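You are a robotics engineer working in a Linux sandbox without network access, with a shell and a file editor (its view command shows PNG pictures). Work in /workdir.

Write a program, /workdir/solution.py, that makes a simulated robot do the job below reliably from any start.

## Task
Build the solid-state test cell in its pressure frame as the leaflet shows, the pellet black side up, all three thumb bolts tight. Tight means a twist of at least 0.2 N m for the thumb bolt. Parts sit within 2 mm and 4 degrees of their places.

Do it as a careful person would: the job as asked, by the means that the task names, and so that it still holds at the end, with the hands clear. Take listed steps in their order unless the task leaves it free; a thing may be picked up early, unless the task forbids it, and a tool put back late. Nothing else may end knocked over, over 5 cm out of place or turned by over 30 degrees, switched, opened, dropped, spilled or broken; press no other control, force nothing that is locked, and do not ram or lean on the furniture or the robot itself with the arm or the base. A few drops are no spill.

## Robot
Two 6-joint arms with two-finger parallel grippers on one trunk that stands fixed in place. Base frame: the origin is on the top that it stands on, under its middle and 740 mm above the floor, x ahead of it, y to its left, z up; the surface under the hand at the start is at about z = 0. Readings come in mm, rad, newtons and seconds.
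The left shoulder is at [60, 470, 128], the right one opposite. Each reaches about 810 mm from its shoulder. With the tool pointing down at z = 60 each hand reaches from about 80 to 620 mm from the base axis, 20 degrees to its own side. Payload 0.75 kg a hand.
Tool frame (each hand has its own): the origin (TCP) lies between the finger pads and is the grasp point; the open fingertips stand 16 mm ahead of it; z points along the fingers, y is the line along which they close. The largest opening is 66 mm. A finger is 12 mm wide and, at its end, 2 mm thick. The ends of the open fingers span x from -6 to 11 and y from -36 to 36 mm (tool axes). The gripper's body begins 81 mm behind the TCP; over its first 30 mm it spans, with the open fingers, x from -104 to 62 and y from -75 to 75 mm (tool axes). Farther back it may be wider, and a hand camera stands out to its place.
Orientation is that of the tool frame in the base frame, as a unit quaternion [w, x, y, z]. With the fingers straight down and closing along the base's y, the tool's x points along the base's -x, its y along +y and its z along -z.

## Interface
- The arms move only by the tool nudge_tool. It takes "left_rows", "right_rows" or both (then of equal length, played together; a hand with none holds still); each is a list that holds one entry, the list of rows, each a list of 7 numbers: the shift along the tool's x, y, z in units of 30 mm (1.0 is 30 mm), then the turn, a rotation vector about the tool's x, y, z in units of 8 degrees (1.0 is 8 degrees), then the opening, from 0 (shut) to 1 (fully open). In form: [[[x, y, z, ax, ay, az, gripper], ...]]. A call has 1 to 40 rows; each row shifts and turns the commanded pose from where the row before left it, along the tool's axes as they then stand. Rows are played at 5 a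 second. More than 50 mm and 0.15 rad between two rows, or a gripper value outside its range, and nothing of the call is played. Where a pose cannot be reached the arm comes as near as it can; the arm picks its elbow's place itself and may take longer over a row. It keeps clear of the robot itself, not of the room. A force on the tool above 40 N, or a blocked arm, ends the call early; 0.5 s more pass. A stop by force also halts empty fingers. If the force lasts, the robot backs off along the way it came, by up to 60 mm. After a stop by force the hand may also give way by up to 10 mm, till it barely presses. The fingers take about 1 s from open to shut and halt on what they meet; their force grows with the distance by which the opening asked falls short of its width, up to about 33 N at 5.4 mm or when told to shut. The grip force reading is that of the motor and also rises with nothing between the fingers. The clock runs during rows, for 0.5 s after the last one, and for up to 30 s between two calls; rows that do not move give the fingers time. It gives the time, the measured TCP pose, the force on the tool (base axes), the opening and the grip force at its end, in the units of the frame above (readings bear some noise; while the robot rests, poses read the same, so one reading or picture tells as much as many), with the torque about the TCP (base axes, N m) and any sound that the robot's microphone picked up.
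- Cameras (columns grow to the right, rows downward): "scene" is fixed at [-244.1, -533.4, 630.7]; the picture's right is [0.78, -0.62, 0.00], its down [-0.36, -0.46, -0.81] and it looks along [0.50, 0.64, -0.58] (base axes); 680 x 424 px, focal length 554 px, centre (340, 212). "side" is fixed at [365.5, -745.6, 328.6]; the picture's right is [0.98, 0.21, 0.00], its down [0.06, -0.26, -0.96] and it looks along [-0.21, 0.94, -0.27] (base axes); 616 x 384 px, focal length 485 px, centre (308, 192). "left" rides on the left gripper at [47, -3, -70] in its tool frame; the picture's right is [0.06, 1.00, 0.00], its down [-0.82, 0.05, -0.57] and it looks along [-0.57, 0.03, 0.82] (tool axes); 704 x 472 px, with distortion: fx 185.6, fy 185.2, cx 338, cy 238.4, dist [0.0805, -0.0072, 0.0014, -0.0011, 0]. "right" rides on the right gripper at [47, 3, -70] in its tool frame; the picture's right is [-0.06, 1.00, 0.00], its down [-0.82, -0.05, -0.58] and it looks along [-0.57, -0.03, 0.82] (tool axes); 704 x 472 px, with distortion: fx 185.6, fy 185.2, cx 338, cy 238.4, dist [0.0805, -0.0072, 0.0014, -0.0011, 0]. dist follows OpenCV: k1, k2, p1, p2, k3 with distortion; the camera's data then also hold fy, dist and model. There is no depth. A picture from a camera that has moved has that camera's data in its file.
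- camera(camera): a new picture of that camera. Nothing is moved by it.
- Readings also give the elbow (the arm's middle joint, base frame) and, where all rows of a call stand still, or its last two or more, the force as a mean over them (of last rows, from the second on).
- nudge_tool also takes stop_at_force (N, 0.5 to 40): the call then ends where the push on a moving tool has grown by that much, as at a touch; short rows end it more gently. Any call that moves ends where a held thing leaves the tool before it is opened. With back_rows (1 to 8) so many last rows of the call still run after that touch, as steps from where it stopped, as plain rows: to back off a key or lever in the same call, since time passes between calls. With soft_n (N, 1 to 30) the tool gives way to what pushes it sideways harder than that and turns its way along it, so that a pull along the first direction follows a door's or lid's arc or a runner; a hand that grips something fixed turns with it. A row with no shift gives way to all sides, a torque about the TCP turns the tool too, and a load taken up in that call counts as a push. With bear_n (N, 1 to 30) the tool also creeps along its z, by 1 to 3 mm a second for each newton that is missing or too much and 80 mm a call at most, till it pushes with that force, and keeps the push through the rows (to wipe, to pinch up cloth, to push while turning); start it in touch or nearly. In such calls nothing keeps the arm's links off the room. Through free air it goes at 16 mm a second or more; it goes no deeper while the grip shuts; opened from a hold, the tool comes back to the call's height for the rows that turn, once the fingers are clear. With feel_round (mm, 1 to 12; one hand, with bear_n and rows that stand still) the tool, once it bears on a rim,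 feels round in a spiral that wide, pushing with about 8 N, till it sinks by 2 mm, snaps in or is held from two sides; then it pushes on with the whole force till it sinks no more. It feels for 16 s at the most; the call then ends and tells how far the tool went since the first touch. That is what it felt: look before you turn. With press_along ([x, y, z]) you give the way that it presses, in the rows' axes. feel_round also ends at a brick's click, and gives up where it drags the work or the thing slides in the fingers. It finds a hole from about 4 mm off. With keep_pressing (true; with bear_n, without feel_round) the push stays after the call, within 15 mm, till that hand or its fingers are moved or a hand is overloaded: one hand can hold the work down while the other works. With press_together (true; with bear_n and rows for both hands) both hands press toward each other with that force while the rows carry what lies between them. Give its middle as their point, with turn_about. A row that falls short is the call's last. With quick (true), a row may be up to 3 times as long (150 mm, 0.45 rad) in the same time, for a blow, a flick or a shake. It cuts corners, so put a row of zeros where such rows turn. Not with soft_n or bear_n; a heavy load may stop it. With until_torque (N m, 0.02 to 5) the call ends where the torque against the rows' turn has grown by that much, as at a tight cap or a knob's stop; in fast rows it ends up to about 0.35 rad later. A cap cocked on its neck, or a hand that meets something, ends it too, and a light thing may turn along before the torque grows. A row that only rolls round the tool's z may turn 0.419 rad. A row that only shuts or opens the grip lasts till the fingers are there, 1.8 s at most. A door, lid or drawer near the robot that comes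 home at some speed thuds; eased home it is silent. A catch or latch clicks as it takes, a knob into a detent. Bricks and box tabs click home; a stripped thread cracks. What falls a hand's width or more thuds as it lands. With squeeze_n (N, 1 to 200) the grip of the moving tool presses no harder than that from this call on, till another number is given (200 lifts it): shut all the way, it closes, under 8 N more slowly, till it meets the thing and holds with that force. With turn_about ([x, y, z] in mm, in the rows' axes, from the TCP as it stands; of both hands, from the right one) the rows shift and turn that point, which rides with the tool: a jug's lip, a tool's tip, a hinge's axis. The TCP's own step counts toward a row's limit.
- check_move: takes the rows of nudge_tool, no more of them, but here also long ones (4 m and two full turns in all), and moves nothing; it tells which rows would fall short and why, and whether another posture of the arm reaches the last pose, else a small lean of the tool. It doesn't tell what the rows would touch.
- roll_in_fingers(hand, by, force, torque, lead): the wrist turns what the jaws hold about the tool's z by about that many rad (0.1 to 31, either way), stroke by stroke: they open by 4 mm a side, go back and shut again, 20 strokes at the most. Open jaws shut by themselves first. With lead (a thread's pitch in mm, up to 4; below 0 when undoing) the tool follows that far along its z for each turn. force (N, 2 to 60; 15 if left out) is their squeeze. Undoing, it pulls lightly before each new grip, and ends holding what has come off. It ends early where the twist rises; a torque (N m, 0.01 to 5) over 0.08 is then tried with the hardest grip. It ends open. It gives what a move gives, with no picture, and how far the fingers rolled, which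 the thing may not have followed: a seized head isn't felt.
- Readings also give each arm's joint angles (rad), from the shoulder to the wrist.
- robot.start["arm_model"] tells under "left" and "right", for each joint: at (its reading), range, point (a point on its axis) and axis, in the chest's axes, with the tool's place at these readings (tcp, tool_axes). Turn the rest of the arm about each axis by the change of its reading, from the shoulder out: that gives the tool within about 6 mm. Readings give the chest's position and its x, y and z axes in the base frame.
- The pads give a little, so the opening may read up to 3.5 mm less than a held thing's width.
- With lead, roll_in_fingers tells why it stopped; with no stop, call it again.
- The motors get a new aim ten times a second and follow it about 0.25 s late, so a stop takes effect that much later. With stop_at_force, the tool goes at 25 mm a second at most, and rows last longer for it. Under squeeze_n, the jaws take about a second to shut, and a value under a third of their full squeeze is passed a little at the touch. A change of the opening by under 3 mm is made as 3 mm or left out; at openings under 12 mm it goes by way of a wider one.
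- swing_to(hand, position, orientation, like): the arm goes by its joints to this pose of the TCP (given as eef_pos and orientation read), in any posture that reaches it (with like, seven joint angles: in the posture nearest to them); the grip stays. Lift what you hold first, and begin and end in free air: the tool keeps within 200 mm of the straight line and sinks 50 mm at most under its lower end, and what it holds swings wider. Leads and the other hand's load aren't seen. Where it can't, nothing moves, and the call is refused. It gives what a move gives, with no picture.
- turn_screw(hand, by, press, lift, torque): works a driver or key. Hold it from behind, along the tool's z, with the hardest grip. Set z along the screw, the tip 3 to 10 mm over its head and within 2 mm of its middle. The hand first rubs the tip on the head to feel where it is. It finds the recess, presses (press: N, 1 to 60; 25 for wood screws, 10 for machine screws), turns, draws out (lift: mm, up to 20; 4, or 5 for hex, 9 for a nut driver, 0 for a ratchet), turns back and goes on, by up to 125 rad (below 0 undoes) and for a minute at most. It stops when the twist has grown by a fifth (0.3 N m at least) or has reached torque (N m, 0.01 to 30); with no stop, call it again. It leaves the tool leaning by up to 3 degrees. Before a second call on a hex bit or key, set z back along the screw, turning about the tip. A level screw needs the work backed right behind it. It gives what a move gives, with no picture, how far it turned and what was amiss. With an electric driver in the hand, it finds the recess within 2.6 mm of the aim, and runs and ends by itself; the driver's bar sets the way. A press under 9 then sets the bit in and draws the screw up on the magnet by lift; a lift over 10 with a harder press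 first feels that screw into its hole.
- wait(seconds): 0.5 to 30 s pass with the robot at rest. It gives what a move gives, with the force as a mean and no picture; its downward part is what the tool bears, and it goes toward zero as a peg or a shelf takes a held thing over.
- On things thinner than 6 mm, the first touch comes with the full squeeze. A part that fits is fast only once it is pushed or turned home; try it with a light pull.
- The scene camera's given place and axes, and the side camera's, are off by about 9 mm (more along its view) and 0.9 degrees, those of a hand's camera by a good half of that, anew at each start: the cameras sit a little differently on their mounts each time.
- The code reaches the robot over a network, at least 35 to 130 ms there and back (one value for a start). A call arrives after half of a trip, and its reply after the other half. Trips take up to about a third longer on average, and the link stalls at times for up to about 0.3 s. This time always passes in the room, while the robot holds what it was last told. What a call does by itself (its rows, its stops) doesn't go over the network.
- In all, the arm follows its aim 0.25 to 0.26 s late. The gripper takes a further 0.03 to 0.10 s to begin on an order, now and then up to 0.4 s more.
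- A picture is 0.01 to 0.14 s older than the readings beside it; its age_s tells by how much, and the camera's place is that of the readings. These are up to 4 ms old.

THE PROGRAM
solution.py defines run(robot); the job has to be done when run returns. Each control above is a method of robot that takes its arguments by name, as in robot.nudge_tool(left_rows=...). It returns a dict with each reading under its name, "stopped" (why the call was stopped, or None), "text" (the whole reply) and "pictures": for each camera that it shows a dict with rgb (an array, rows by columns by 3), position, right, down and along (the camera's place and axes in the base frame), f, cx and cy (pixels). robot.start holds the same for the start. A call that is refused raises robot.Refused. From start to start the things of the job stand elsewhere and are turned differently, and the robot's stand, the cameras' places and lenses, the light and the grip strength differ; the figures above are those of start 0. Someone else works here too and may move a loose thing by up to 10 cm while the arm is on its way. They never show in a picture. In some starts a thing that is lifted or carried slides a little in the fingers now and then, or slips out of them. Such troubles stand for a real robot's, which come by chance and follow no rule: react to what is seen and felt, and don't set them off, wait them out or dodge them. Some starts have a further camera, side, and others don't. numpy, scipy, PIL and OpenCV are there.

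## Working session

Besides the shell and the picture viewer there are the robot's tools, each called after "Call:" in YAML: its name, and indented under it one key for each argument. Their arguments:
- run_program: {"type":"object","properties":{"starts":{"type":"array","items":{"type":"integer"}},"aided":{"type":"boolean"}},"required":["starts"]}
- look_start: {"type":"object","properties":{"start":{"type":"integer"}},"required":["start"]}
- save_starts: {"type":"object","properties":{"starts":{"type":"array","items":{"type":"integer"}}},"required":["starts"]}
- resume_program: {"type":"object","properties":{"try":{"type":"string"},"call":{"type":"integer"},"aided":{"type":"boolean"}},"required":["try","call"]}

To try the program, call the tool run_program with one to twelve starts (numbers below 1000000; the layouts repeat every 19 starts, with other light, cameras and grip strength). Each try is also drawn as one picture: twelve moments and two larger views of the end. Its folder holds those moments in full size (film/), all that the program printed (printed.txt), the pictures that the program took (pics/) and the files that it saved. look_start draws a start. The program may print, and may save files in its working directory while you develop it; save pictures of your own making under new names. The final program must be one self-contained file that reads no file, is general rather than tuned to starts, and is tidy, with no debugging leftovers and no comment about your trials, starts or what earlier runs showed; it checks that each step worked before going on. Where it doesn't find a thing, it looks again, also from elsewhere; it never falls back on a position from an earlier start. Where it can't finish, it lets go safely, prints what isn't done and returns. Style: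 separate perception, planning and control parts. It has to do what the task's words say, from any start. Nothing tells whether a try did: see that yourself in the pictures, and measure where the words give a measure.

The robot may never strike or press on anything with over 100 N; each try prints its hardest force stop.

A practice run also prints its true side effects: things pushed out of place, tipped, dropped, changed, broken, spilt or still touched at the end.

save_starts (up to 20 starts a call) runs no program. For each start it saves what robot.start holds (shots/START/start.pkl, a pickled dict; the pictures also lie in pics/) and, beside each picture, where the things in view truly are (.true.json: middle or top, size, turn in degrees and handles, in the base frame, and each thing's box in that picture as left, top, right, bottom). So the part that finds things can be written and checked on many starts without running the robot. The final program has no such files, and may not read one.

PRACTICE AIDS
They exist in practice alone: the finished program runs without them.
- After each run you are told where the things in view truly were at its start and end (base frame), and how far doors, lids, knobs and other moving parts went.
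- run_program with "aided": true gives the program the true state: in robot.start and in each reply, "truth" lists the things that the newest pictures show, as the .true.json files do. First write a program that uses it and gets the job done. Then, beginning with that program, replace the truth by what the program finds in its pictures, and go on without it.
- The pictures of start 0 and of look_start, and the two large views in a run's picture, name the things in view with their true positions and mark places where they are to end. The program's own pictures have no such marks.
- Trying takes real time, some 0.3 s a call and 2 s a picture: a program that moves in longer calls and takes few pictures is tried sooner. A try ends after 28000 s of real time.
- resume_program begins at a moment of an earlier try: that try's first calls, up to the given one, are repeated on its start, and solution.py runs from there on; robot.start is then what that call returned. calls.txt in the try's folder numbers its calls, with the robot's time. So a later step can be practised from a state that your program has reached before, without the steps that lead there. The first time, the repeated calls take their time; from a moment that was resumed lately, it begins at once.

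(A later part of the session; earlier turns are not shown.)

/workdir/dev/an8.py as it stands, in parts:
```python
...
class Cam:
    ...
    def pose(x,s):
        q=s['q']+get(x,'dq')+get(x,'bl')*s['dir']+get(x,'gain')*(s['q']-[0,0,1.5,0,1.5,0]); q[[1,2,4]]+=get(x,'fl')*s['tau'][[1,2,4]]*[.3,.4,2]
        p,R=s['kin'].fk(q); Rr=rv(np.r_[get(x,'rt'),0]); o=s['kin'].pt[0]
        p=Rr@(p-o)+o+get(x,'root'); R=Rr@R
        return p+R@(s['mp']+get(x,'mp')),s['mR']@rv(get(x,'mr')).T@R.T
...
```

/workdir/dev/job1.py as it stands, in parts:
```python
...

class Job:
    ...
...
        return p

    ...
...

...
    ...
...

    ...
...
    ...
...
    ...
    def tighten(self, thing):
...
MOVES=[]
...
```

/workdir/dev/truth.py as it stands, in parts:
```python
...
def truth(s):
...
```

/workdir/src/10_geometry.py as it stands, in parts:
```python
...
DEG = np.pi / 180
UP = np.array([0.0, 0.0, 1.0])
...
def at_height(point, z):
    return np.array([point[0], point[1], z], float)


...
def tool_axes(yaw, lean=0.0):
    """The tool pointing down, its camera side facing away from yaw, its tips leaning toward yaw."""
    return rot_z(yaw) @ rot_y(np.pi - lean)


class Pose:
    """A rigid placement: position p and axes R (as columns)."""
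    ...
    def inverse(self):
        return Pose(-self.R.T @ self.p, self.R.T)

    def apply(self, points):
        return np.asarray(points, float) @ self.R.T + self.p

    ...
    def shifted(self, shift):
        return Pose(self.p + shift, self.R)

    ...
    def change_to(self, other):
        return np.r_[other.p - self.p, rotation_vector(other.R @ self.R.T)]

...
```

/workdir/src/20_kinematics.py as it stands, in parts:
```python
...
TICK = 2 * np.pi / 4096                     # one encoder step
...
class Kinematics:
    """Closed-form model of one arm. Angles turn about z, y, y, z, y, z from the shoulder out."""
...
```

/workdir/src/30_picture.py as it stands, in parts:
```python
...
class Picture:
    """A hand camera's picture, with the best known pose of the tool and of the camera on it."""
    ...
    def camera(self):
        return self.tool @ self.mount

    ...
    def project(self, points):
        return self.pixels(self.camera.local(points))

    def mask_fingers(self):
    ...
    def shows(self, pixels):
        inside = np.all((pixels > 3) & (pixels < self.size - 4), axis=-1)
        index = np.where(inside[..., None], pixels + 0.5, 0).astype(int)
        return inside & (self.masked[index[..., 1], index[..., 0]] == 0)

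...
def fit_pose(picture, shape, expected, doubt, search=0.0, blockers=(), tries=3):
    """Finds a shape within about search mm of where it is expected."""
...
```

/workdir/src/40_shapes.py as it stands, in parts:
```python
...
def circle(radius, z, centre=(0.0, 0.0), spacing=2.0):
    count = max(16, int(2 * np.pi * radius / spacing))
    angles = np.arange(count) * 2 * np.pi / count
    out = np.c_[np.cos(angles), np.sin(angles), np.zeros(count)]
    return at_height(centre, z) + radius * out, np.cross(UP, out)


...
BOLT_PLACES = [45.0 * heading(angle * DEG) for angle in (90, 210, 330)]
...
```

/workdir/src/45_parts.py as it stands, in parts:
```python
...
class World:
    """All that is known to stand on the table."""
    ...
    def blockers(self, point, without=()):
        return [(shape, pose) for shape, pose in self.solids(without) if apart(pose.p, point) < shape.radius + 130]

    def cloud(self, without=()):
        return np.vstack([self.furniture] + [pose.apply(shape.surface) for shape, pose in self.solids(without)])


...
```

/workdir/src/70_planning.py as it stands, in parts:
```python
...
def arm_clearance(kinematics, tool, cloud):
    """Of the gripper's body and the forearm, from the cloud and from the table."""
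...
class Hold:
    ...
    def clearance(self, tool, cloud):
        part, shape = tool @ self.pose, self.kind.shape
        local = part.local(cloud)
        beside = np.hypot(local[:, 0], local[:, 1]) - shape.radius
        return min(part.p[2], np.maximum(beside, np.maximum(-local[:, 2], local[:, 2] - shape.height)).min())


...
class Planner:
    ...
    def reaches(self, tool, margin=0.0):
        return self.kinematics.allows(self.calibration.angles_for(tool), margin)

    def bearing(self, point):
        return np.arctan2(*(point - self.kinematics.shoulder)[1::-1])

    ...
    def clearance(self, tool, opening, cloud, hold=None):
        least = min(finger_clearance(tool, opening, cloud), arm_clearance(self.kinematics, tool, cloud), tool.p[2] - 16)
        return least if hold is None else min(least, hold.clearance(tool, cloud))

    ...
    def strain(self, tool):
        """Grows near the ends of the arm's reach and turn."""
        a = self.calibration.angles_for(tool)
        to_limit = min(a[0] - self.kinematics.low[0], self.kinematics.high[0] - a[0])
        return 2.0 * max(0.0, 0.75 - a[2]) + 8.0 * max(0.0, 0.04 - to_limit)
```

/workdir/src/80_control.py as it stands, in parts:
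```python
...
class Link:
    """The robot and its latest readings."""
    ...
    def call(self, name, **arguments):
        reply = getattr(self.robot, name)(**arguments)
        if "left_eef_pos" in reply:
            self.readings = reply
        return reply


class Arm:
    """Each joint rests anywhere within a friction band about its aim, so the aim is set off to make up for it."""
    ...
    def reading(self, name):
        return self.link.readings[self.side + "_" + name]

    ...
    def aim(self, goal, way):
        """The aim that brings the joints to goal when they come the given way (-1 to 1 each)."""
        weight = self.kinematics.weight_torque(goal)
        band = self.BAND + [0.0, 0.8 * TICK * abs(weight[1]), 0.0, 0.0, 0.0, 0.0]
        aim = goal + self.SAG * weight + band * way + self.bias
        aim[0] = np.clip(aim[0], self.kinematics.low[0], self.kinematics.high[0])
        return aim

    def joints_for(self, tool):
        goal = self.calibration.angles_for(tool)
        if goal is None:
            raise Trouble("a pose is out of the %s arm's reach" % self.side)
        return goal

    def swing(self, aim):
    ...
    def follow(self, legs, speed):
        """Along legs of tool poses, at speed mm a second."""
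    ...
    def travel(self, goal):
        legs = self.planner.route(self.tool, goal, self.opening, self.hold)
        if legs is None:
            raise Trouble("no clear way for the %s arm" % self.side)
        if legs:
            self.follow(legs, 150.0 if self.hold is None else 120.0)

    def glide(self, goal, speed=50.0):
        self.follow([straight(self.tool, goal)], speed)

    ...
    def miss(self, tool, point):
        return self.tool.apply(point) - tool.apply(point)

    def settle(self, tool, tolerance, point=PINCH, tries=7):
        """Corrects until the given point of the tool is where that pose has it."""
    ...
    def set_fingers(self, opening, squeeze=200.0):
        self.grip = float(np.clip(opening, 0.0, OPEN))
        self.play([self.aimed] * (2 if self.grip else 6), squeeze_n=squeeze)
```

```bash
cd /workdir && cat dev/job1.py dev/mk.sh dev/load.py dev/truth.py
```

```text
import pickle
LOG=[]
def note(*a): print(*[np.round(x,2).tolist() if isinstance(x,(np.ndarray,float)) else x for x in a],flush=True)

class Job:
    def __init__(self, robot):
        self.link, self.world = Link(robot), World()
        self.arms = [Arm(self.link, side, self.world) for side in ("left", "right")]
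        self.count=0

    def look(self, arm, tag):
        p=arm.look(); self.count+=1
        LOG.append(dict(n=self.count,tag=tag,side=arm.side,angles=p.angles,tool=(p.tool.p,p.tool.R),mount=(p.mount.p,p.mount.R),opening=p.opening,lens=(p.focal,p.centre,p.distortion),
            base=(self.world.base.p,self.world.base.R),things=[(t.kind.name,t.pose.p,t.pose.R,t.fitted is not None) for t in self.world.things],
            hold=arm.hold and (arm.hold.kind.name,arm.hold.pose.p,arm.hold.pose.R),t=self.link.readings['time_s']))
        return p

    def seed(self, truth):
        w=self.world; T=lambda n:[t for t in truth if t['name']==n]
        P=lambda t,z:Pose(at_height(t['centre'],z),rot_z(t['yaw']*DEG))
        w.base=P(T('pressure frame base')[0],0)
        for n,k in (('white insulator cup',Kinds.cup),('steel piston',Kinds.steel_piston),('cell body',Kinds.body),('steel jacket',Kinds.jacket),('cell pellet',Kinds.pellet),('brass piston',Kinds.brass_piston),('black insulator cap',Kinds.cap),('spacer sleeve',Kinds.sleeve)):
            for t in T(n): w.things.append(Thing(k,P(t,k.rest)))
        for t,k in zip(T('seal ring'),(Kinds.lower_ring,Kinds.upper_ring)): w.things.append(Thing(k,P(t,k.rest)))
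        p=P(T('pressure plate')[0],0); w.things.append(Thing(Kinds.plate,p@Pose([0,-11.25,0])))
        sl=[t.pose for t in w.things if t.kind is Kinds.sleeve]; mid=Pose(np.mean([s.p for s in sl],0)*[1,1,0],sl[0].R)
        for x in (-52,0,52): w.things.append(Thing(Kinds.bolt,mid@Pose([x,46,3.5])))
        w.fixtures.append((RACK,mid@Pose([0,25,0])))
        pe=[t.pose for t in w.things if t.kind is Kinds.pellet][0]; w.fixtures.append((TRAY,Pose(pe.p*[1,1,0],pe.R)))

    def park(self, arm):
        out=np.sign(arm.kinematics.shoulder[1])
        goal=arm.planner.tool_at(np.array([out*0.2,230.0,470.0,0.0,0.0]))
        if np.linalg.norm(arm.tool.p-goal.p)>40: arm.travel(goal)

    def use(self, arm):
        for other in self.arms:
            if other is not arm: self.park(other)

    def calibrate(self):
        w=self.world; pics=[]
        for arm in self.arms:
            self.use(arm); pl=arm.planner
            for opening in (40.0,OPEN):
                arm.set_fingers(opening); p=self.look(arm,'fingers'); f=find_fingertips(p)
                if f.support>.6: arm.calibration.note_fingers(p,f)
                else: note('fingers',f.support)
            for twist,lean,height in ((0,0,200),(70,0,130),(120,15,90),(40,-20,110),(-20,30,70),(-70,0,60),(-120,15,150),(-40,0,100)):
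                yaw=pl.bearing(w.base.p)+twist*DEG
                st=pl.stance(pinching(w.base.p+UP*height+heading(yaw)*(20-height*np.tan(lean*DEG)),yaw,lean*DEG))
                st[0]=np.clip(st[0],arm.kinematics.low[0]+.06,arm.kinematics.high[0]-.06); st[1]=min(st[1],np.sqrt(585**2-(st[2]-128)**2))
                for up in range(0,150,20):
                    tool=pl.tool_at(pl.raised(pl.tool_at(st),pl.tool_at(st).p[2]+up))
                    if pl.reaches(tool,.03) and pl.clearance(tool,OPEN,w.cloud())>30:
                        arm.travel(tool); pics.append((arm,self.look(arm,'base'))); break
        C=[a.calibration for a in self.arms]; w.base=calibrate(C,w.base)
        for search,doubt in((35,[15]*3+[.05]*3),(4,[3]*3+[.02]*3)):
            for c in C: c.base_sightings=[]
            for arm,p in pics:
                p.tool=arm.calibration.tool(p.angles); p.mount=arm.calibration.mount; p.mask_fingers()
                f=fit_pose(p,BASE,w.base,doubt,search)
                if f.support*f.points>70 and f.support>.7: arm.calibration.note_base(p,f)
            w.base=calibrate(C,w.base)
        for c in C: note('cal',len(c.base_sightings),c.values[:6]/DEG,c.values[10:13])
        note('base',w.base.p,w.base.yaw/DEG)

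    def locate(self, p, thing, search, slack=3.0):
        round_=thing.kind is not Kinds.plate
        f=fit_pose(p,thing.kind.shape,thing.pose,[slack,slack,.6,1e-3,1e-3,1e-3 if round_ else .08],search,self.world.blockers(thing.pose.p,[thing]))
        return f

    def take(self, arm, thing, yaw, lean):
        k=thing.kind; rise=lift_off(thing)
        self.use(arm)
        if arm.grip<OPEN: arm.set_fingers(OPEN)
        arm.travel(gripping(k,thing.pose.p,yaw,lean).shifted(UP*rise))
        f=self.locate(self.look(arm,'above '+k.name),thing,15,10.); d1=f.pose.p-thing.pose.p; s1=f.support; thing.pose=f.pose
        arm.set_fingers(spread(k))
        tool=gripping(k,thing.pose.p,yaw,lean)
        arm.follow([straight(arm.tool,tool.shifted(UP*rise)),straight(tool.shifted(UP*rise),tool.shifted(UP*1.5))],50.); arm.settle(tool,1.0)
        f=self.locate(self.look(arm,'at '+k.name),thing,3); d2=f.pose.p-thing.pose.p; s2=f.support; thing.pose=f.pose
        arm.settle(gripping(k,thing.pose.p,yaw,lean),.6)
        arm.set_fingers(0,k.squeeze)
        p=self.look(arm,'shut '+k.name); f=self.locate(p,thing,3)
        arm.hold=Hold(thing,p.tool.inverse()@f.pose)
        note('take',k.name,arm.side,round(lean/DEG),'d1',d1,s1,'d2',d2,s2,'hold',arm.hold.pose.p,f.support,'open',arm.opening,arm.reading('finger_force'))
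        arm.glide(arm.tool.shifted(UP*rise))

    def see_hold(self, arm, p):
        h=arm.hold; exp=p.tool@h.pose
        f=fit_pose(p,h.kind.shape,exp,[1.,1.,.6,.012,.012,.02 if h.kind is Kinds.plate else 1e-3],3)
        d=exp.change_to(f.pose); note('  hold change',p.tool.R.T@d[:3],p.tool.R.T@d[3:]/DEG,f.support,f.points)
        if f.support>.45: h.pose=p.tool.inverse()@f.pose

    def see_base(self, arm, p):
        w=self.world; bl=w.blockers(w.base.p,[BASE]+([arm.hold.thing] if arm.hold else []))+([(arm.hold.kind.shape,p.tool@arm.hold.pose)] if arm.hold else [])
        f=fit_pose(p,BASE,w.base,reading_doubt(p,w.base.p,1.5,.003),4,bl)
        d=w.base.change_to(f.pose); note('  base change',d[:3],d[3:]/DEG,f.support,f.points)
        return f.pose if f.support>.6 and f.points>30 else w.base

    def tool_for(self, arm, place, upright=True):
        part=arm.tool@arm.hold.pose; R=place.R
        if arm.hold.kind is Kinds.plate and place.p[2]>1: turn=rot_z(wrap(place.yaw-part.yaw,120*DEG))
        else: turn=np.eye(3)
        turn=turn@rotation(np.cross(part.R[:,2],UP))
        Rt=turn@arm.tool.R
        return Pose(place.p-Rt@arm.hold.pose.p,Rt)

    def lower(self, arm, tool, start, end):
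        """tool: pose with the underside at z=0."""
        pt=arm.hold.pose.p; z=start; trace=[]; lag=0
        while z>end and lag<4:
            z-=1.5 if start-z<6 or lag>1.2 else 2.5
            arm.step(tool.shifted(UP*z),learn=False)
            m=arm.tool.apply(pt)-tool.apply(pt); lag=m[2]-z; trace.append('%.1f:%.1f(%.1f,%.1f)'%(z,m[2],m[0],m[1]))
        note('  lower',' '.join(trace)); return m[2]

    def put(self, arm, thing, local, yaw, lean, entry, seat):
        k=thing.kind; w=self.world; cell=local is not None and seat>1
        place=w.base@local if cell else local
        arm.travel(gripping(k,at_height(place.p,entry+18),yaw,lean))
        arm.settle(self.tool_for(arm,Pose(at_height(place.p,entry+18),place.R)),1.2,arm.hold.pose.p,3)
        p=self.look(arm,'hover '+k.name); self.see_hold(arm,p)
        dz=0
        if cell:
            base=self.see_base(arm,p); place=base@Pose(at_height(local.p,entry),local.R); dz=place.p[2]-entry
        tool=self.tool_for(arm,Pose(at_height(place.p,dz),place.R) if not(k is Kinds.plate and cell) else Pose(at_height(place.p,2),place.R))
        if k is Kinds.plate and cell: tool=tool.shifted(UP*(dz-2))
        arm.glide(tool.shifted(UP*(entry+3.5)),30.); arm.settle(tool.shifted(UP*(entry+2)),.4,arm.hold.pose.p)
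        note('  miss',arm.tool.apply(arm.hold.pose.p)-tool.apply(arm.hold.pose.p)-UP*(entry+2))
        self.look(arm,'entry '+k.name)
        if k is Kinds.bolt and cell:
            self.lower(arm,tool,entry+2,entry-16); self.look(arm,'deep '+k.name); arm.glide(tool.shifted(UP*(seat+8)),30.); z=self.lower(arm,tool,seat+8,seat-8)
        elif k is Kinds.pellet: z=self.lower(arm,tool,entry+2,76.6); z=seat
        else: z=self.lower(arm,tool,entry+2,seat-(8 if cell else 3))
        p=self.look(arm,'down '+k.name); self.see_hold(arm,p)
        arm.swing(arm.aim(arm.angles,0.0))
        thing.pose=arm.tool@arm.hold.pose; note('  released at',thing.pose.p-UP*dz)
        arm.set_fingers(k.width+(4 if k is Kinds.pellet else 10)); arm.hold=None
        self.look(arm,'open '+k.name)
        arm.glide(arm.tool.shifted(UP*lift_off(thing))); arm.set_fingers(OPEN)
        p=self.look(arm,'after '+k.name)
        if cell:
            base=self.see_base(arm,p); thing.pose=base@Pose(at_height(local.p,z),local.R if k is not Kinds.plate else rot_z(0))
            f=fit_pose(p,k.shape,thing.pose,[2,2,2,.02,.02,.02],6,w.blockers(thing.pose.p,[thing])); note('  after',base.local(f.pose.p),f.pose.tilt/DEG,f.support,f.points)
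            thing.fitted=Pose(at_height(local.p,z),local.R); w.move_base(w.base)
        else: thing.pose=Pose(at_height(thing.pose.p,0),rot_z(thing.pose.yaw))

    def fit(self, thing, local):
        k=thing.kind; w=self.world
        for _ in range(3):
            place=w.base@Pose(at_height(local.p,k.seat),local.R); rise=k.entry-k.seat+18
            t=plan_transfer(self.arms,w,thing,place,rise,SLIGHT_LEANS if k in(Kinds.sleeve,Kinds.bolt) else SLIGHT_LEANS[:7])
            if t:
                self.take(t.arm,thing,t.take_yaw,t.lean); self.put(t.arm,thing,local,t.put_yaw,t.lean,k.entry,k.seat); return t.arm
            t=plan_fetch(self.arms,w,thing,place,rise)
            if not t: raise Trouble('no plan '+k.name)
            self.take(t.arm,thing,t.take_yaw,t.lean); self.put(t.arm,thing,t.place,t.put_yaw,t.lean,0.,0.)


    def tighten(self, thing):
        w=self.world; k=thing.kind
        opts=[(g,arm) for arm in self.arms for g in arm.planner.grips(k,thing.pose.p,[0.],25.,34.,w.cloud([thing]))[:1]]
        if not opts: note('cannot tighten'); return
        (c,yaw,_),arm=min(opts,key=lambda o:o[0][0]); self.use(arm)
        G=lambda:gripping(k,thing.pose.p,yaw,0.).shifted(tool_axes(yaw)[:,0]*2.8)
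        arm.travel(G().shifted(UP*25)); p=self.look(arm,'before turn')
        f=fit_pose(p,k.shape,thing.pose,[2,2,1,.005,.005,.005],4,w.blockers(thing.pose.p,[thing])); note('  bolt',f.pose.p-thing.pose.p,f.support); thing.pose=f.pose
        arm.set_fingers(40); arm.glide(G().shifted(UP*1.5)); arm.settle(G(),.5); self.look(arm,'at turn')
        for i in range(4):
            t0=self.link.readings['time_s']; a0=arm.tool
            r=self.link.call('roll_in_fingers',hand=arm.side,by=25,force=15,torque=.3,lead=1.0)
            note('  roll',r['time_s']-t0,a0.change_to(arm.tool),r['stopped'],[l for l in r['text'].split('\n') if not l.startswith(('left_','right_','chest','time'))])
            self.look(arm,'turned')
            if 'tight' in r['text'] or 'torque' in r['text'] or 'twist' in r['text']: break
        arm.grip=arm.opening; arm.swing(arm.aim(arm.angles,0.)); arm.set_fingers(44); arm.glide(arm.tool.shifted(UP*30)); self.look(arm,'after turn')

MOVES=[]
def logged(name):
    f=getattr(Arm,name)
    def g(self,aim,**kw):
        a=self.angles; b=self.aimed; f(self,aim,**kw); MOVES.append((name,self.side,b,self.aimed,a,self.angles,self.link.readings['time_s'],self.hold and self.hold.kind.name,self.bias.copy()))
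    setattr(Arm,name,g)
logged('swing'); logged('play')
def run(robot):
    j=Job(robot); j.seed(robot.start['truth']); T=lambda k:[t for t in j.world.things if t.kind is k and t.fitted is None]
    try:
        j.calibrate()
        for k in (Kinds.cup,Kinds.steel_piston,Kinds.lower_ring,Kinds.body,Kinds.jacket,Kinds.pellet,Kinds.upper_ring,Kinds.brass_piston,Kinds.cap):
            j.fit(T(k)[0],Pose([0,0,0]))
        for p in BOLT_PLACES: j.fit(max(T(Kinds.sleeve),key=lambda t:t.pose.p[1]),Pose(p))
        j.fit(T(Kinds.plate)[0],Pose([0,0,0]))
        bolts=sorted(T(Kinds.bolt),key=lambda t:-t.pose.p[1])
        for t,p in zip(bolts,BOLT_PLACES): j.fit(t,Pose(p))
        for t in bolts: j.tighten(t)
    finally: pickle.dump((LOG,MOVES),open('log.pkl','wb'))
#!/bin/sh
cd /workdir; cat src/*.py "$@" > solution.py; python3 -m py_compile solution.py
import glob,pickle,sys
for f in sorted(glob.glob('/workdir/src/*.py')): exec(compile(open(f).read(),f,'exec'))
np.set_printoptions(linewidth=220,suppress=True,precision=2)
def old_pictures(run):
    """pictures of the early data runs with nominal poses"""
    L=pickle.load(open(f'/workdir/runs/{run}/log.pkl','rb')); st=L[0]['r']; last=st; out=[]
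    K={h:Kinematics(st['arm_model'][h],np.array([0,0,128.])) for h in('left','right')}
    rd=lambda r,h:np.array(r[h+'_joint angles'])[JOINTS]*K[h].signs
    M={h:Pose(st[h+'_eef_pos'],Rotation.from_quat(np.roll(st[h+'_orientation'],-1)).as_matrix()).inverse()@camera_pose(st['pictures'][h]) for h in K}
    for e in L:
        if 'left_eef_pos' in e['r']: last=e['r']
        if e['call']=='camera' and e['kw']['camera'] in K:
            h=e['kw']['camera']; a=rd(last,h)
            p=Picture(e['r']['pictures'][h],a,K[h].forward(a),M[h],last[h+'_opening']); p.h=h; p.tag=e['tag']; p.truth=e['r'].get('truth'); out.append(p)
    return out,K,M,st
def sheet(ims,cols,name):
    ims=list(ims)
    while len(ims)%cols: ims.append(ims[0]*0)
    cv2.imwrite(name,np.vstack([np.hstack(ims[i:i+cols]) for i in range(0,len(ims),cols)]))
def crop(pic,pts,size=300,half=None,extra=(),centre=None):
    uv=pic.project(pts); c=(uv.min(0)+uv.max(0))/2 if centre is None else centre; half=half or np.ptp(uv,axis=0).max()/2+8; k=size/(2*half)
    A=np.array([[k,0,size/2-k*c[0]],[0,k,size/2-k*c[1]]]); im=cv2.warpAffine(np.ascontiguousarray(pic.rgb[:,:,::-1]),A,(size,size),flags=cv2.INTER_CUBIC)
    for col,P in[((0,0,255),pts)]+list(extra):
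        if len(P):
            for u in pic.project(P)@A[:,:2].T+A[:,2]: cv2.circle(im,(int(u[0]*4),int(u[1]*4)),4,col,-1,cv2.LINE_AA,2)
    return im

def old_calibrated(st_,fingers=True):
    P,K,M,st=old_pictures(f'011_start{st_}'); C={h:Calibration(K[h],M[h]) for h in K}
    t=[t for t in st['truth'] if t['name']=='pressure frame base'][0]; base=Pose(at_height(t['centre'],0),rot_z(t['yaw']*DEG))
    def update():
        for p in P: p.tool=C[p.h].tool(p.angles); p.mount=C[p.h].mount; p.mask_fingers()
    if fingers:
        for h in K:
            for p in [p for p in P if p.h==h and p.tag=='survey'][:2]:
                f=find_fingertips(p)
                if f.support>.6: C[h].note_fingers(p,f)
        base=calibrate(list(C.values()),base)
    update()
    for search,doubt in((35,[15]*3+[.05]*3),(4,[3]*3+[.02]*3)):
        for h in K: C[h].base_sightings=[]
        for p in P:
            f=fit_pose(p,BASE,base,doubt,search); p.basefit=f
            if f.support*f.points>(100 if search>10 else 70) and f.support>.75: C[p.h].note_base(p,f)
        base=calibrate(list(C.values()),base); update()
    return P,C,base,st
def calibrated_pictures():
    D=pickle.load(open('/workdir/tmp/cal.pkl','rb'))
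    for s,(P,base,truth) in D.items():
        for p in P: p.start=s; p.base=base; yield p
def revive(p):
    q=Picture(dict(rgb=p.rgb,f=p.focal[0],fy=p.focal[1],cx=p.centre[0],cy=p.centre[1],dist=p.distortion),p.angles,p.tool,p.mount,p.opening); q.mask_fingers()
    for k in('tag','truth','h','start','base'): setattr(q,k,getattr(p,k,None))
    return q

import os
def run_pictures(run,pick=lambda e:True):
    """pictures of a logged run, with the poses believed at the time"""
    L=pickle.load(open(f'/workdir/runs/{run}/log.pkl','rb')); L=L[0] if isinstance(L,tuple) else L
    files=sorted(f for f in glob.glob(f'/workdir/runs/{run}/pics/*.png') if not os.path.basename(f).startswith('000'))
    for e in L:
        if not pick(e): continue
        f,c,d=e['lens']; p=Picture(dict(rgb=cv2.imread(files[e['n']-1])[:,:,::-1].copy(),f=f[0],fy=f[1],cx=c[0],cy=c[1],dist=d),e['angles'],Pose(*e['tool']),Pose(*e['mount']),e['opening'])
        p.mask_fingers(); p.e=e; p.tag=e['tag']; p.base=e['base'] and Pose(*e['base']); p.h=e['side']; yield p
def zoom(p,point,half=45,size=300,label=None,pts=()):
    c=p.project(np.array(point,float)); k=size/(2*half); A=np.array([[-k,0,size/2+k*c[0]],[0,-k,size/2+k*c[1]]])
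    im=cv2.warpAffine(np.ascontiguousarray(p.rgb[:,:,::-1]),A,(size,size),flags=cv2.INTER_CUBIC)
    if len(pts):
        for u in p.project(pts)@A[:,:2].T+A[:,2]: cv2.circle(im,(int(u[0]*4),int(u[1]*4)),4,(0,0,255),-1,cv2.LINE_AA,2)
    cv2.putText(im,label or p.tag,(3,12),0,.45,(0,255,255),1); return im
import json,numpy as np
def truth(s):
    seen={}
    for c in ['scene','side','left','right']:
        try: t=json.load(open(f'/workdir/shots/{s}/pics/000_{c}.true.json'))
        except FileNotFoundError: continue
        for th in t['things']: seen[(th['name'],tuple(th['centre']))]=th
    T={}
    for (n,c),th in sorted(seen.items()): T.setdefault(n,[]).append(th)
    return T
```

View /workdir/start0/pics/000_scene.png

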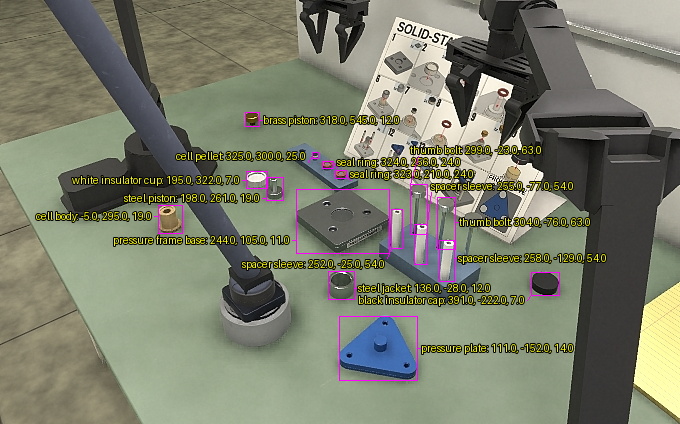

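```bash
cd /workdir && cat > /tmp/a.py <<'E'
exec(open('dev/load.py').read()); exec(open('dev/truth.py').read())
for s in range(19):
    st=pickle.load(open(f'shots/{s}/start.pkl','rb')); T=truth(s)
    g=lambda n:[np.round(t['centre'][:2]).astype(int).tolist() for t in T.get(n,[])][:1]
    print(s,np.round(st['left_eef_pos']),np.round(st['right_eef_pos']),'base',g('pressure frame base'),round(T['pressure frame base'][0]['yaw']),'pellet',g('cell pellet'),'sl',g('spacer sleeve'),'plate',g('pressure plate'),list(st['pictures']).count('side'), st['arm_model']['left']['point'][1])
print(sorted(T)); K=Kinematics(st['arm_model']['left'],np.array([0,0,128.])); print(K.low/DEG,K.high/DEG,K.hand,K.fore,K.upper)
E
python3 /tmp/a.py
```

```text
0 [356. 273. 253.] [ 336. -107.  258.] base [[244, 105]] 1 pellet [[325, 300]] sl [[252, -25]] plate [[111, -152]] 1 [60.0, 470.0, 0.0]
1 [396. 471. 266.] [ 356. -306.  274.] base [[186, -66]] -82 pellet [[296, 162]] sl [[177, -284]] plate [[4, -272]] 1 [60.0, 470.0, 0.0]
2 [333. 117. 264.] [ 325. -137.  231.] base [[210, 23]] -77 pellet [[286, 257]] sl [[273, -213]] plate [[9, -246]] 1 [60.0, 470.0, 0.0]
3 [325. 138. 230.] [ 328. -129.  230.] base [[225, 6]] 49 pellet [[370, 242]] sl [[231, -232]] plate [[69, -268]] 1 [60.0, 470.0, 0.0]
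4 [288.  10. 229.] [ 304. -392.  301.] base [[210, -86]] 147 pellet [[274, 133]] sl [[215, -329]] plate [[-74, -165]] 1 [60.0, 470.0, 0.0]
5 [334. 114. 252.] [ 334. -250.  231.] base [[272, -32]] 102 pellet [[368, 214]] sl [[352, -193]] plate [[220, -365]] 1 [60.0, 470.0, 0.0]
6 [342.  83. 229.] [ 353. -222.  232.] base [[234, -20]] -87 pellet [[383, 208]] sl [[278, -255]] plate [[44, -202]] 1 [60.0, 470.0, 0.0]
7 [326. 138. 230.] [273. -91. 274.] base [[284, 17]] 18 pellet [[324, 233]] sl [[382, -223]] plate [[241, -295]] 1 [60.0, 470.0, 0.0]
8 [325. 138. 230.] [ 325. -136.  230.] base [[146, 86]] -75 pellet [[314, 291]] sl [[315, -180]] plate [[134, -254]] 1 [60.0, 470.0, 0.0]
9 [396. 472. 276.] [ 323. -420.  284.] base [[154, -108]] -153 pellet [[295, 150]] sl [[233, -457]] plate [[4, -306]] 1 [60.0, 470.0, 0.0]
10 [334. 116. 254.] [ 299. -189.  298.] base [[341, -12]] -113 pellet [[350, 223]] sl [[324, -224]] plate [[201, -359]] 1 [60.0, 470.0, 0.0]
11 [287.  28. 261.] [ 400. -427.  266.] base [[177, -76]] -170 pellet [[200, 158]] sl [[122, -323]] plate [[-37, -327]] 1 [60.0, 470.0, 0.0]
12 [321. 148. 278.] [ 329. -127.  230.] base [[140, 78]] 23 pellet [[279, 288]] sl [[303, -43]] plate [[176, -219]] 1 [60.0, 470.0, 0.0]
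13 [348.  54. 228.] [ 370. -274.  231.] base [[199, -55]] -5 pellet [[331, 165]] sl [[295, -329]] plate [[149, -204]] 1 [60.0, 470.0, 0.0]
14 [343.  82. 229.] [ 302. -184.  276.] base [[296, 0]] 107 pellet [[294, 212]] sl [[257, -120]] plate [[1, -208]] 1 [60.0, 470.0, 0.0]
15 [322. 145. 230.] [ 330. -124.  230.] base [[233, 55]] -92 pellet [[289, 259]] sl [[215, -211]] plate [[71, -237]] 1 [60.0, 470.0, 0.0]
16 [355. 220. 231.] [277. -78. 274.] base [[262, 109]] -61 pellet [[404, 279]] sl [[394, -210]] plate [[253, -94]] 1 [60.0, 470.0, 0.0]
17 [328. 132. 231.] [ 330. -122.  230.] base [[159, -12]] -71 pellet [[258, 277]] sl [[182, -165]] plate [[-27, -166]] 1 [60.0, 470.0, 0.0]
18 [342.  86. 229.] [ 307. -174.  231.] base [[289, -37]] -72 pellet [[412, 214]] sl [[390, -207]] plate [[124, -109]] 1 [60.0, 470.0, 0.0]
['black insulator cap', 'brass piston', 'cell body', 'cell pellet', 'pressure frame base', 'pressure plate', 'seal ring', 'spacer sleeve', 'steel jacket', 'steel piston', 'thumb bolt', 'white insulator cup']
[ -76. -104.    2. -175. -105. -175.] [ 64.  70. 178. 175. 126. 175.] 199.75867941093324 300.05142892510946 [ 59.49  -0.   300.01]
```

View /workdir/start0/pics/000_right.png

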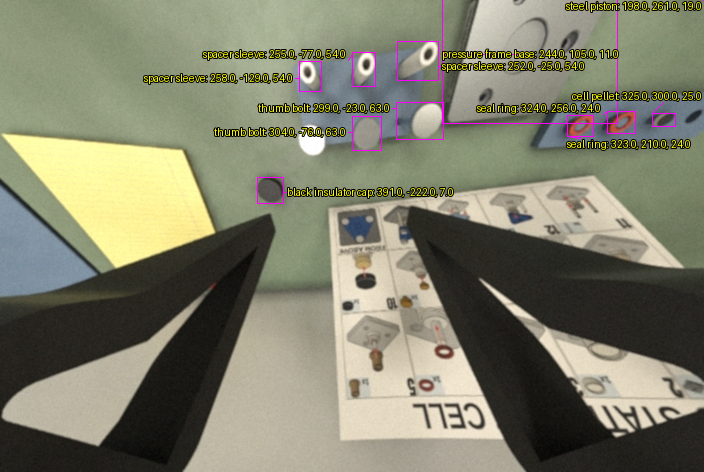

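```bash
cd /workdir && cat > dev/an28.py <<'E'
exec(open('dev/load.py').read()); exec(open('dev/truth.py').read())
class R: 
    start=pickle.load(open('shots/0/start.pkl','rb'))
W=World(); L=Link(R); arms=[Arm(L,s,W) for s in('left','right')]
VIEWS=[(280,130,235,-10,35),(300,170,220,0,0),(190,160,220,-10,0),(140,270,220,-170,0),(110,300,220,-175,28),(210,420,220,10,0),(340,420,220,0,12)]
xs=np.arange(-150,600,4.); ys=np.arange(-620,620,4.); G=np.stack(np.meshgrid(xs,ys,[10.],indexing='ij'),-1)[:,:,0]; N=np.zeros(G.shape[:2])
for arm in arms:
    m=np.sign(arm.kinematics.shoulder[1])
    for x,y,z,yaw,lean in VIEWS:
        tool=Pose([x,m*y,z],tool_axes(m*yaw*DEG,lean*DEG)); a=arm.kinematics.inverse(tool)
        print(arm.side,np.round(a/DEG),arm.planner.reaches(tool,.03),round(arm.planner.clearance(tool,66,W.cloud())))
        p=Picture(R.start['pictures'][arm.side],a,tool,arm.calibration.mount,66.); p.mask_fingers()
        uv=p.project(G); d=p.camera.p-G; r=np.linalg.norm(d,axis=-1); N+=p.shows(uv)&(d[...,2]/r>np.cos(52*DEG))
im=cv2.applyColorMap(np.uint8(np.clip(N,0,6)*40),cv2.COLORMAP_VIRIDIS)[::-1,::-1].copy(); im=cv2.resize(im,None,fx=3,fy=3,interpolation=0)
for s in range(19):
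    for n,ts in truth(s).items():
        for t in ts:
            c=t['centre']; cv2.circle(im,(int((620-c[1])*.75),int((600-c[0])*.75)),2,(0,0,255),-1)
            if N[int((c[0]+150)/4),int((c[1]+620)/4)]<2: print(s,n,c)
cv2.imwrite('tmp/cov.png',im)
E
python3 dev/an28.py
```

```text
left [-71.  -4. 100.  33.  69. -70.] True 200
left [-51.   5.  86.   0.  90. -51.] True 200
left [-67.  -4.  97.   0.  88. -57.] True 200
left [-68. -27. 118.  -0.  90. 102.] True 200
left [-48. -27. 122. -23. 102. 125.] True 200
left [-18. -39. 125.   0.  94. -28.] True 200
left [-12. -22. 114.   3.  76. -12.] True 200
right [ 71.  -4. 100. -33.  69.  70.] True 200
right [51.  5. 86. -0. 90. 51.] True 200
right [67. -4. 97. -0. 88. 57.] True 200
right [  68.  -27.  118.    0.   90. -102.] True 200
right [  48.  -27.  122.   23.  102. -125.] True 200
right [ 18. -39. 125.  -0.  94.  28.] True 200
right [ 12. -22. 114.  -3.  76.  12.] True 200
3 brass piston [526.0, 305.0, 12.0]
9 white insulator cup [-72.0, -84.0, 7.0]
```

View /workdir/tmp/cov.png

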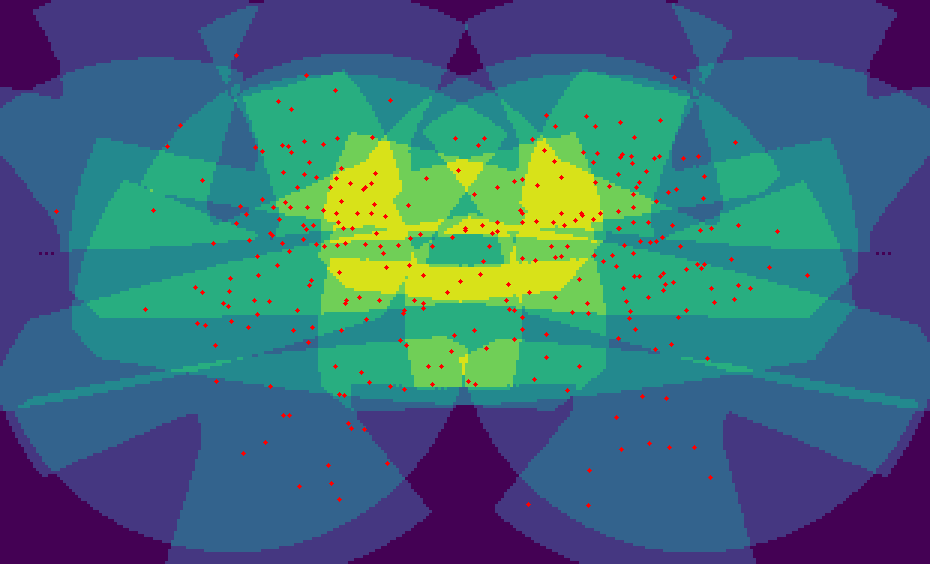

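```bash
cd /workdir && python3 - <<'E'
s=open('dev/job1.py').read()
a=s.index("    def lower(self, arm"); b=s.index("    def put(self")
s=s[:a]+'''    def lower(self, arm, tool, start, end, press=5.):
        n=len(MOVES); left=arm.lower(tool.shifted(UP*end),arm.hold.pose.p,press); tr=[]
        for m in MOVES[n:]:
            d=arm.calibration.tool(m[5]).apply(arm.hold.pose.p)-tool.apply(arm.hold.pose.p); tr.append('%.1f(%.1f,%.1f)'%(d[2],d[0],d[1]))
        note('  lower',' '.join(tr)); return end+left

    def survey(self):
        for arm in self.arms:
            self.use(arm); m=np.sign(arm.kinematics.shoulder[1])
            for i,(x,y,z,yaw,lean) in enumerate([(280,130,235,-10,35),(300,170,220,0,0),(190,160,220,-10,0),(110,190,220,-135,20),(140,270,220,-170,0),(110,330,220,-185,28),(210,420,220,10,0),(340,420,220,0,12),(340,290,240,0,30)]):
                tool=Pose([x,m*y,z],tool_axes(m*yaw*DEG,lean*DEG))
                if arm.planner.reaches(tool,.03): arm.travel(tool); self.look(arm,'survey')
                else: note('unreachable',i)

'''+s[b:]
a=s.index("    def tighten(self"); b=s.index("MOVES=[]")
s=s[:a]+'''    def tighten(self, thing, mode):
        w=self.world; k=thing.kind; cloud=w.cloud([thing]); HUB=np.array([0,0,12.]); best=None
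        G=lambda yaw,lean:(lambda R:Pose(at_height(thing.pose.p,120.+4*np.cos(lean)+4.5*abs(np.sin(lean)))-R@HUB,R))(tool_axes(yaw,lean))
        for lean in np.array([25,30,35] if mode=='lean' else [0,15,20,25,30,35])*DEG:
            for arm in self.arms:
                yaws=arm.planner.bearing(thing.pose.p)+np.arange(-160,161,10)*DEG
                ok=[arm.planner.reaches(G(y,lean),.015) and arm.planner.reaches(G(y,lean).shifted(UP*25),.015) and arm_clearance(arm.kinematics,G(y,lean),cloud)>12 for y in yaws]
                for n in range(19 if lean==0 else 13,8,-1):
                    for i in range(len(yaws)-n+1):
                        if all(ok[i:i+n]):
                            c=-n+abs(i+n/2-16.5)*.05+10*arm.planner.strain(G(yaws[i+n//2],lean))
                            if best is None or c<best[0]: best=(c,arm,lean,yaws[i],yaws[i+n-1])
            if best: break
        if not best: note('cannot tighten'); return
        c,arm,lean,y0,y1=best; self.use(arm); note('tighten',mode,arm.side,lean/DEG,(y1-y0)/DEG)
        def see(tag):
            p=self.look(arm,tag); f=fit_pose(p,k.shape,thing.pose,[1.5,1.5,3,.005,.005,.005],4,w.blockers(thing.pose.p,[thing])); note('  bolt',f.pose.p-thing.pose.p,f.pose.p[2],f.support); thing.pose=f.pose; return p
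        ym=(y0+y1)/2 if mode=='roll' and lean==0 else y1
        arm.travel(G(ym,lean).shifted(UP*28)); self.see_base(arm,see('before turn'))
        arm.set_fingers(38); arm.glide(G(ym,lean).shifted(UP*1.5)); arm.settle(G(ym,lean),.5,HUB); see('at turn')
        if mode=='roll' and lean==0:
            for i in range(4):
                t0=self.link.readings['time_s']; a0=arm.tool
                r=self.link.call('roll_in_fingers',hand=arm.side,by=25,force=15,torque=.3,lead=1.0 if i==0 else .2)
                txt=[l for l in r['text'].split('\\n') if not l.startswith(('left_','right_','chest','time'))]
                note('  roll',r['time_s']-t0,a0.change_to(arm.tool),r['stopped'],txt)
                see('turned')
                if any(x in ' '.join(txt) for x in('tight','torque','twist')): break
            arm.grip=arm.opening; arm.swing(arm.aim(arm.angles,0.))
        else:
            arc=lambda a,b:[G(y,lean) for y in np.linspace(a,b,int(abs(b-a)/.1)+2)[1:]]
            total=0; hard=0; t0=self.link.readings['time_s']
            while total<55 and hard<4:
                arm.set_fingers(0,[10,15,25,200][hard]); w0=arm.opening
                if lean: arm.follow([arc(y1,y0)],170.)
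                else: arm.swing(arm.aim(arm.joints_for(G(y0,lean)),np.array([0,0,0,0,0,1.])))
                lag=(arm.joints_for(G(y0,lean))-arm.angles)/TICK; total+=y1-y0; mz=arm.reading('moment')[2]
                note('  stroke %.1f'%total,hard,np.round(lag,1),arm.reading('moment'),np.round(arm.miss(G(y0,lean),HUB),1),w0,arm.opening,arm.reading('finger_force'),self.link.readings.get('sound'))
                if lag[5]>2.5 or hard: hard+=1
                arm.set_fingers(36)
                if lean: arm.follow([arc(y0,y1)],170.)
                else: arm.swing(arm.aim(arm.joints_for(G(y1,lean)),np.array([0,0,0,0,0,-1.])))
                if int(total/6)!=int((total-y1+y0)/6) or hard: see('turned')
                arm.settle(G(y1,lean),.8,HUB)
            note('  time',self.link.readings['time_s']-t0)
        arm.set_fingers(44); arm.glide(arm.tool.shifted(UP*30)); self.see_base(arm,see('after turn'))

'''+s[b:]
a=s.index("        j.calibrate()"); b=s.index("        for p in BOLT_PLACES: j.fit")
s=s[:a]+"        j.survey(); j.calibrate()\n"+s[b:]
s=s.replace("for t in bolts: j.tighten(t)","for t,mode in zip(bolts,('roll','own','lean')): j.tighten(t,mode)")
s=s.replace("    finally: pickle","    except Trouble as e: note('TROUBLE',e)\n    finally: pickle")
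s=s.replace("def note(*a): print(*[np.round(x,2).tolist() if isinstance(x,(np.ndarray,float)) else x for x in a],flush=True)","NOTES=open('notes.txt','w')\ndef note(*a): print(*[np.round(x,2).tolist() if isinstance(x,(np.ndarray,float)) else x for x in a],flush=True,file=NOTES)")
open('dev/job2.py','w').write(s)
E
sh dev/mk.sh dev/job2.py; ls runs/020_start2
```

```text
calls.txt
film
film.png
log.pkl
pics
printed.txt
solution.py
```

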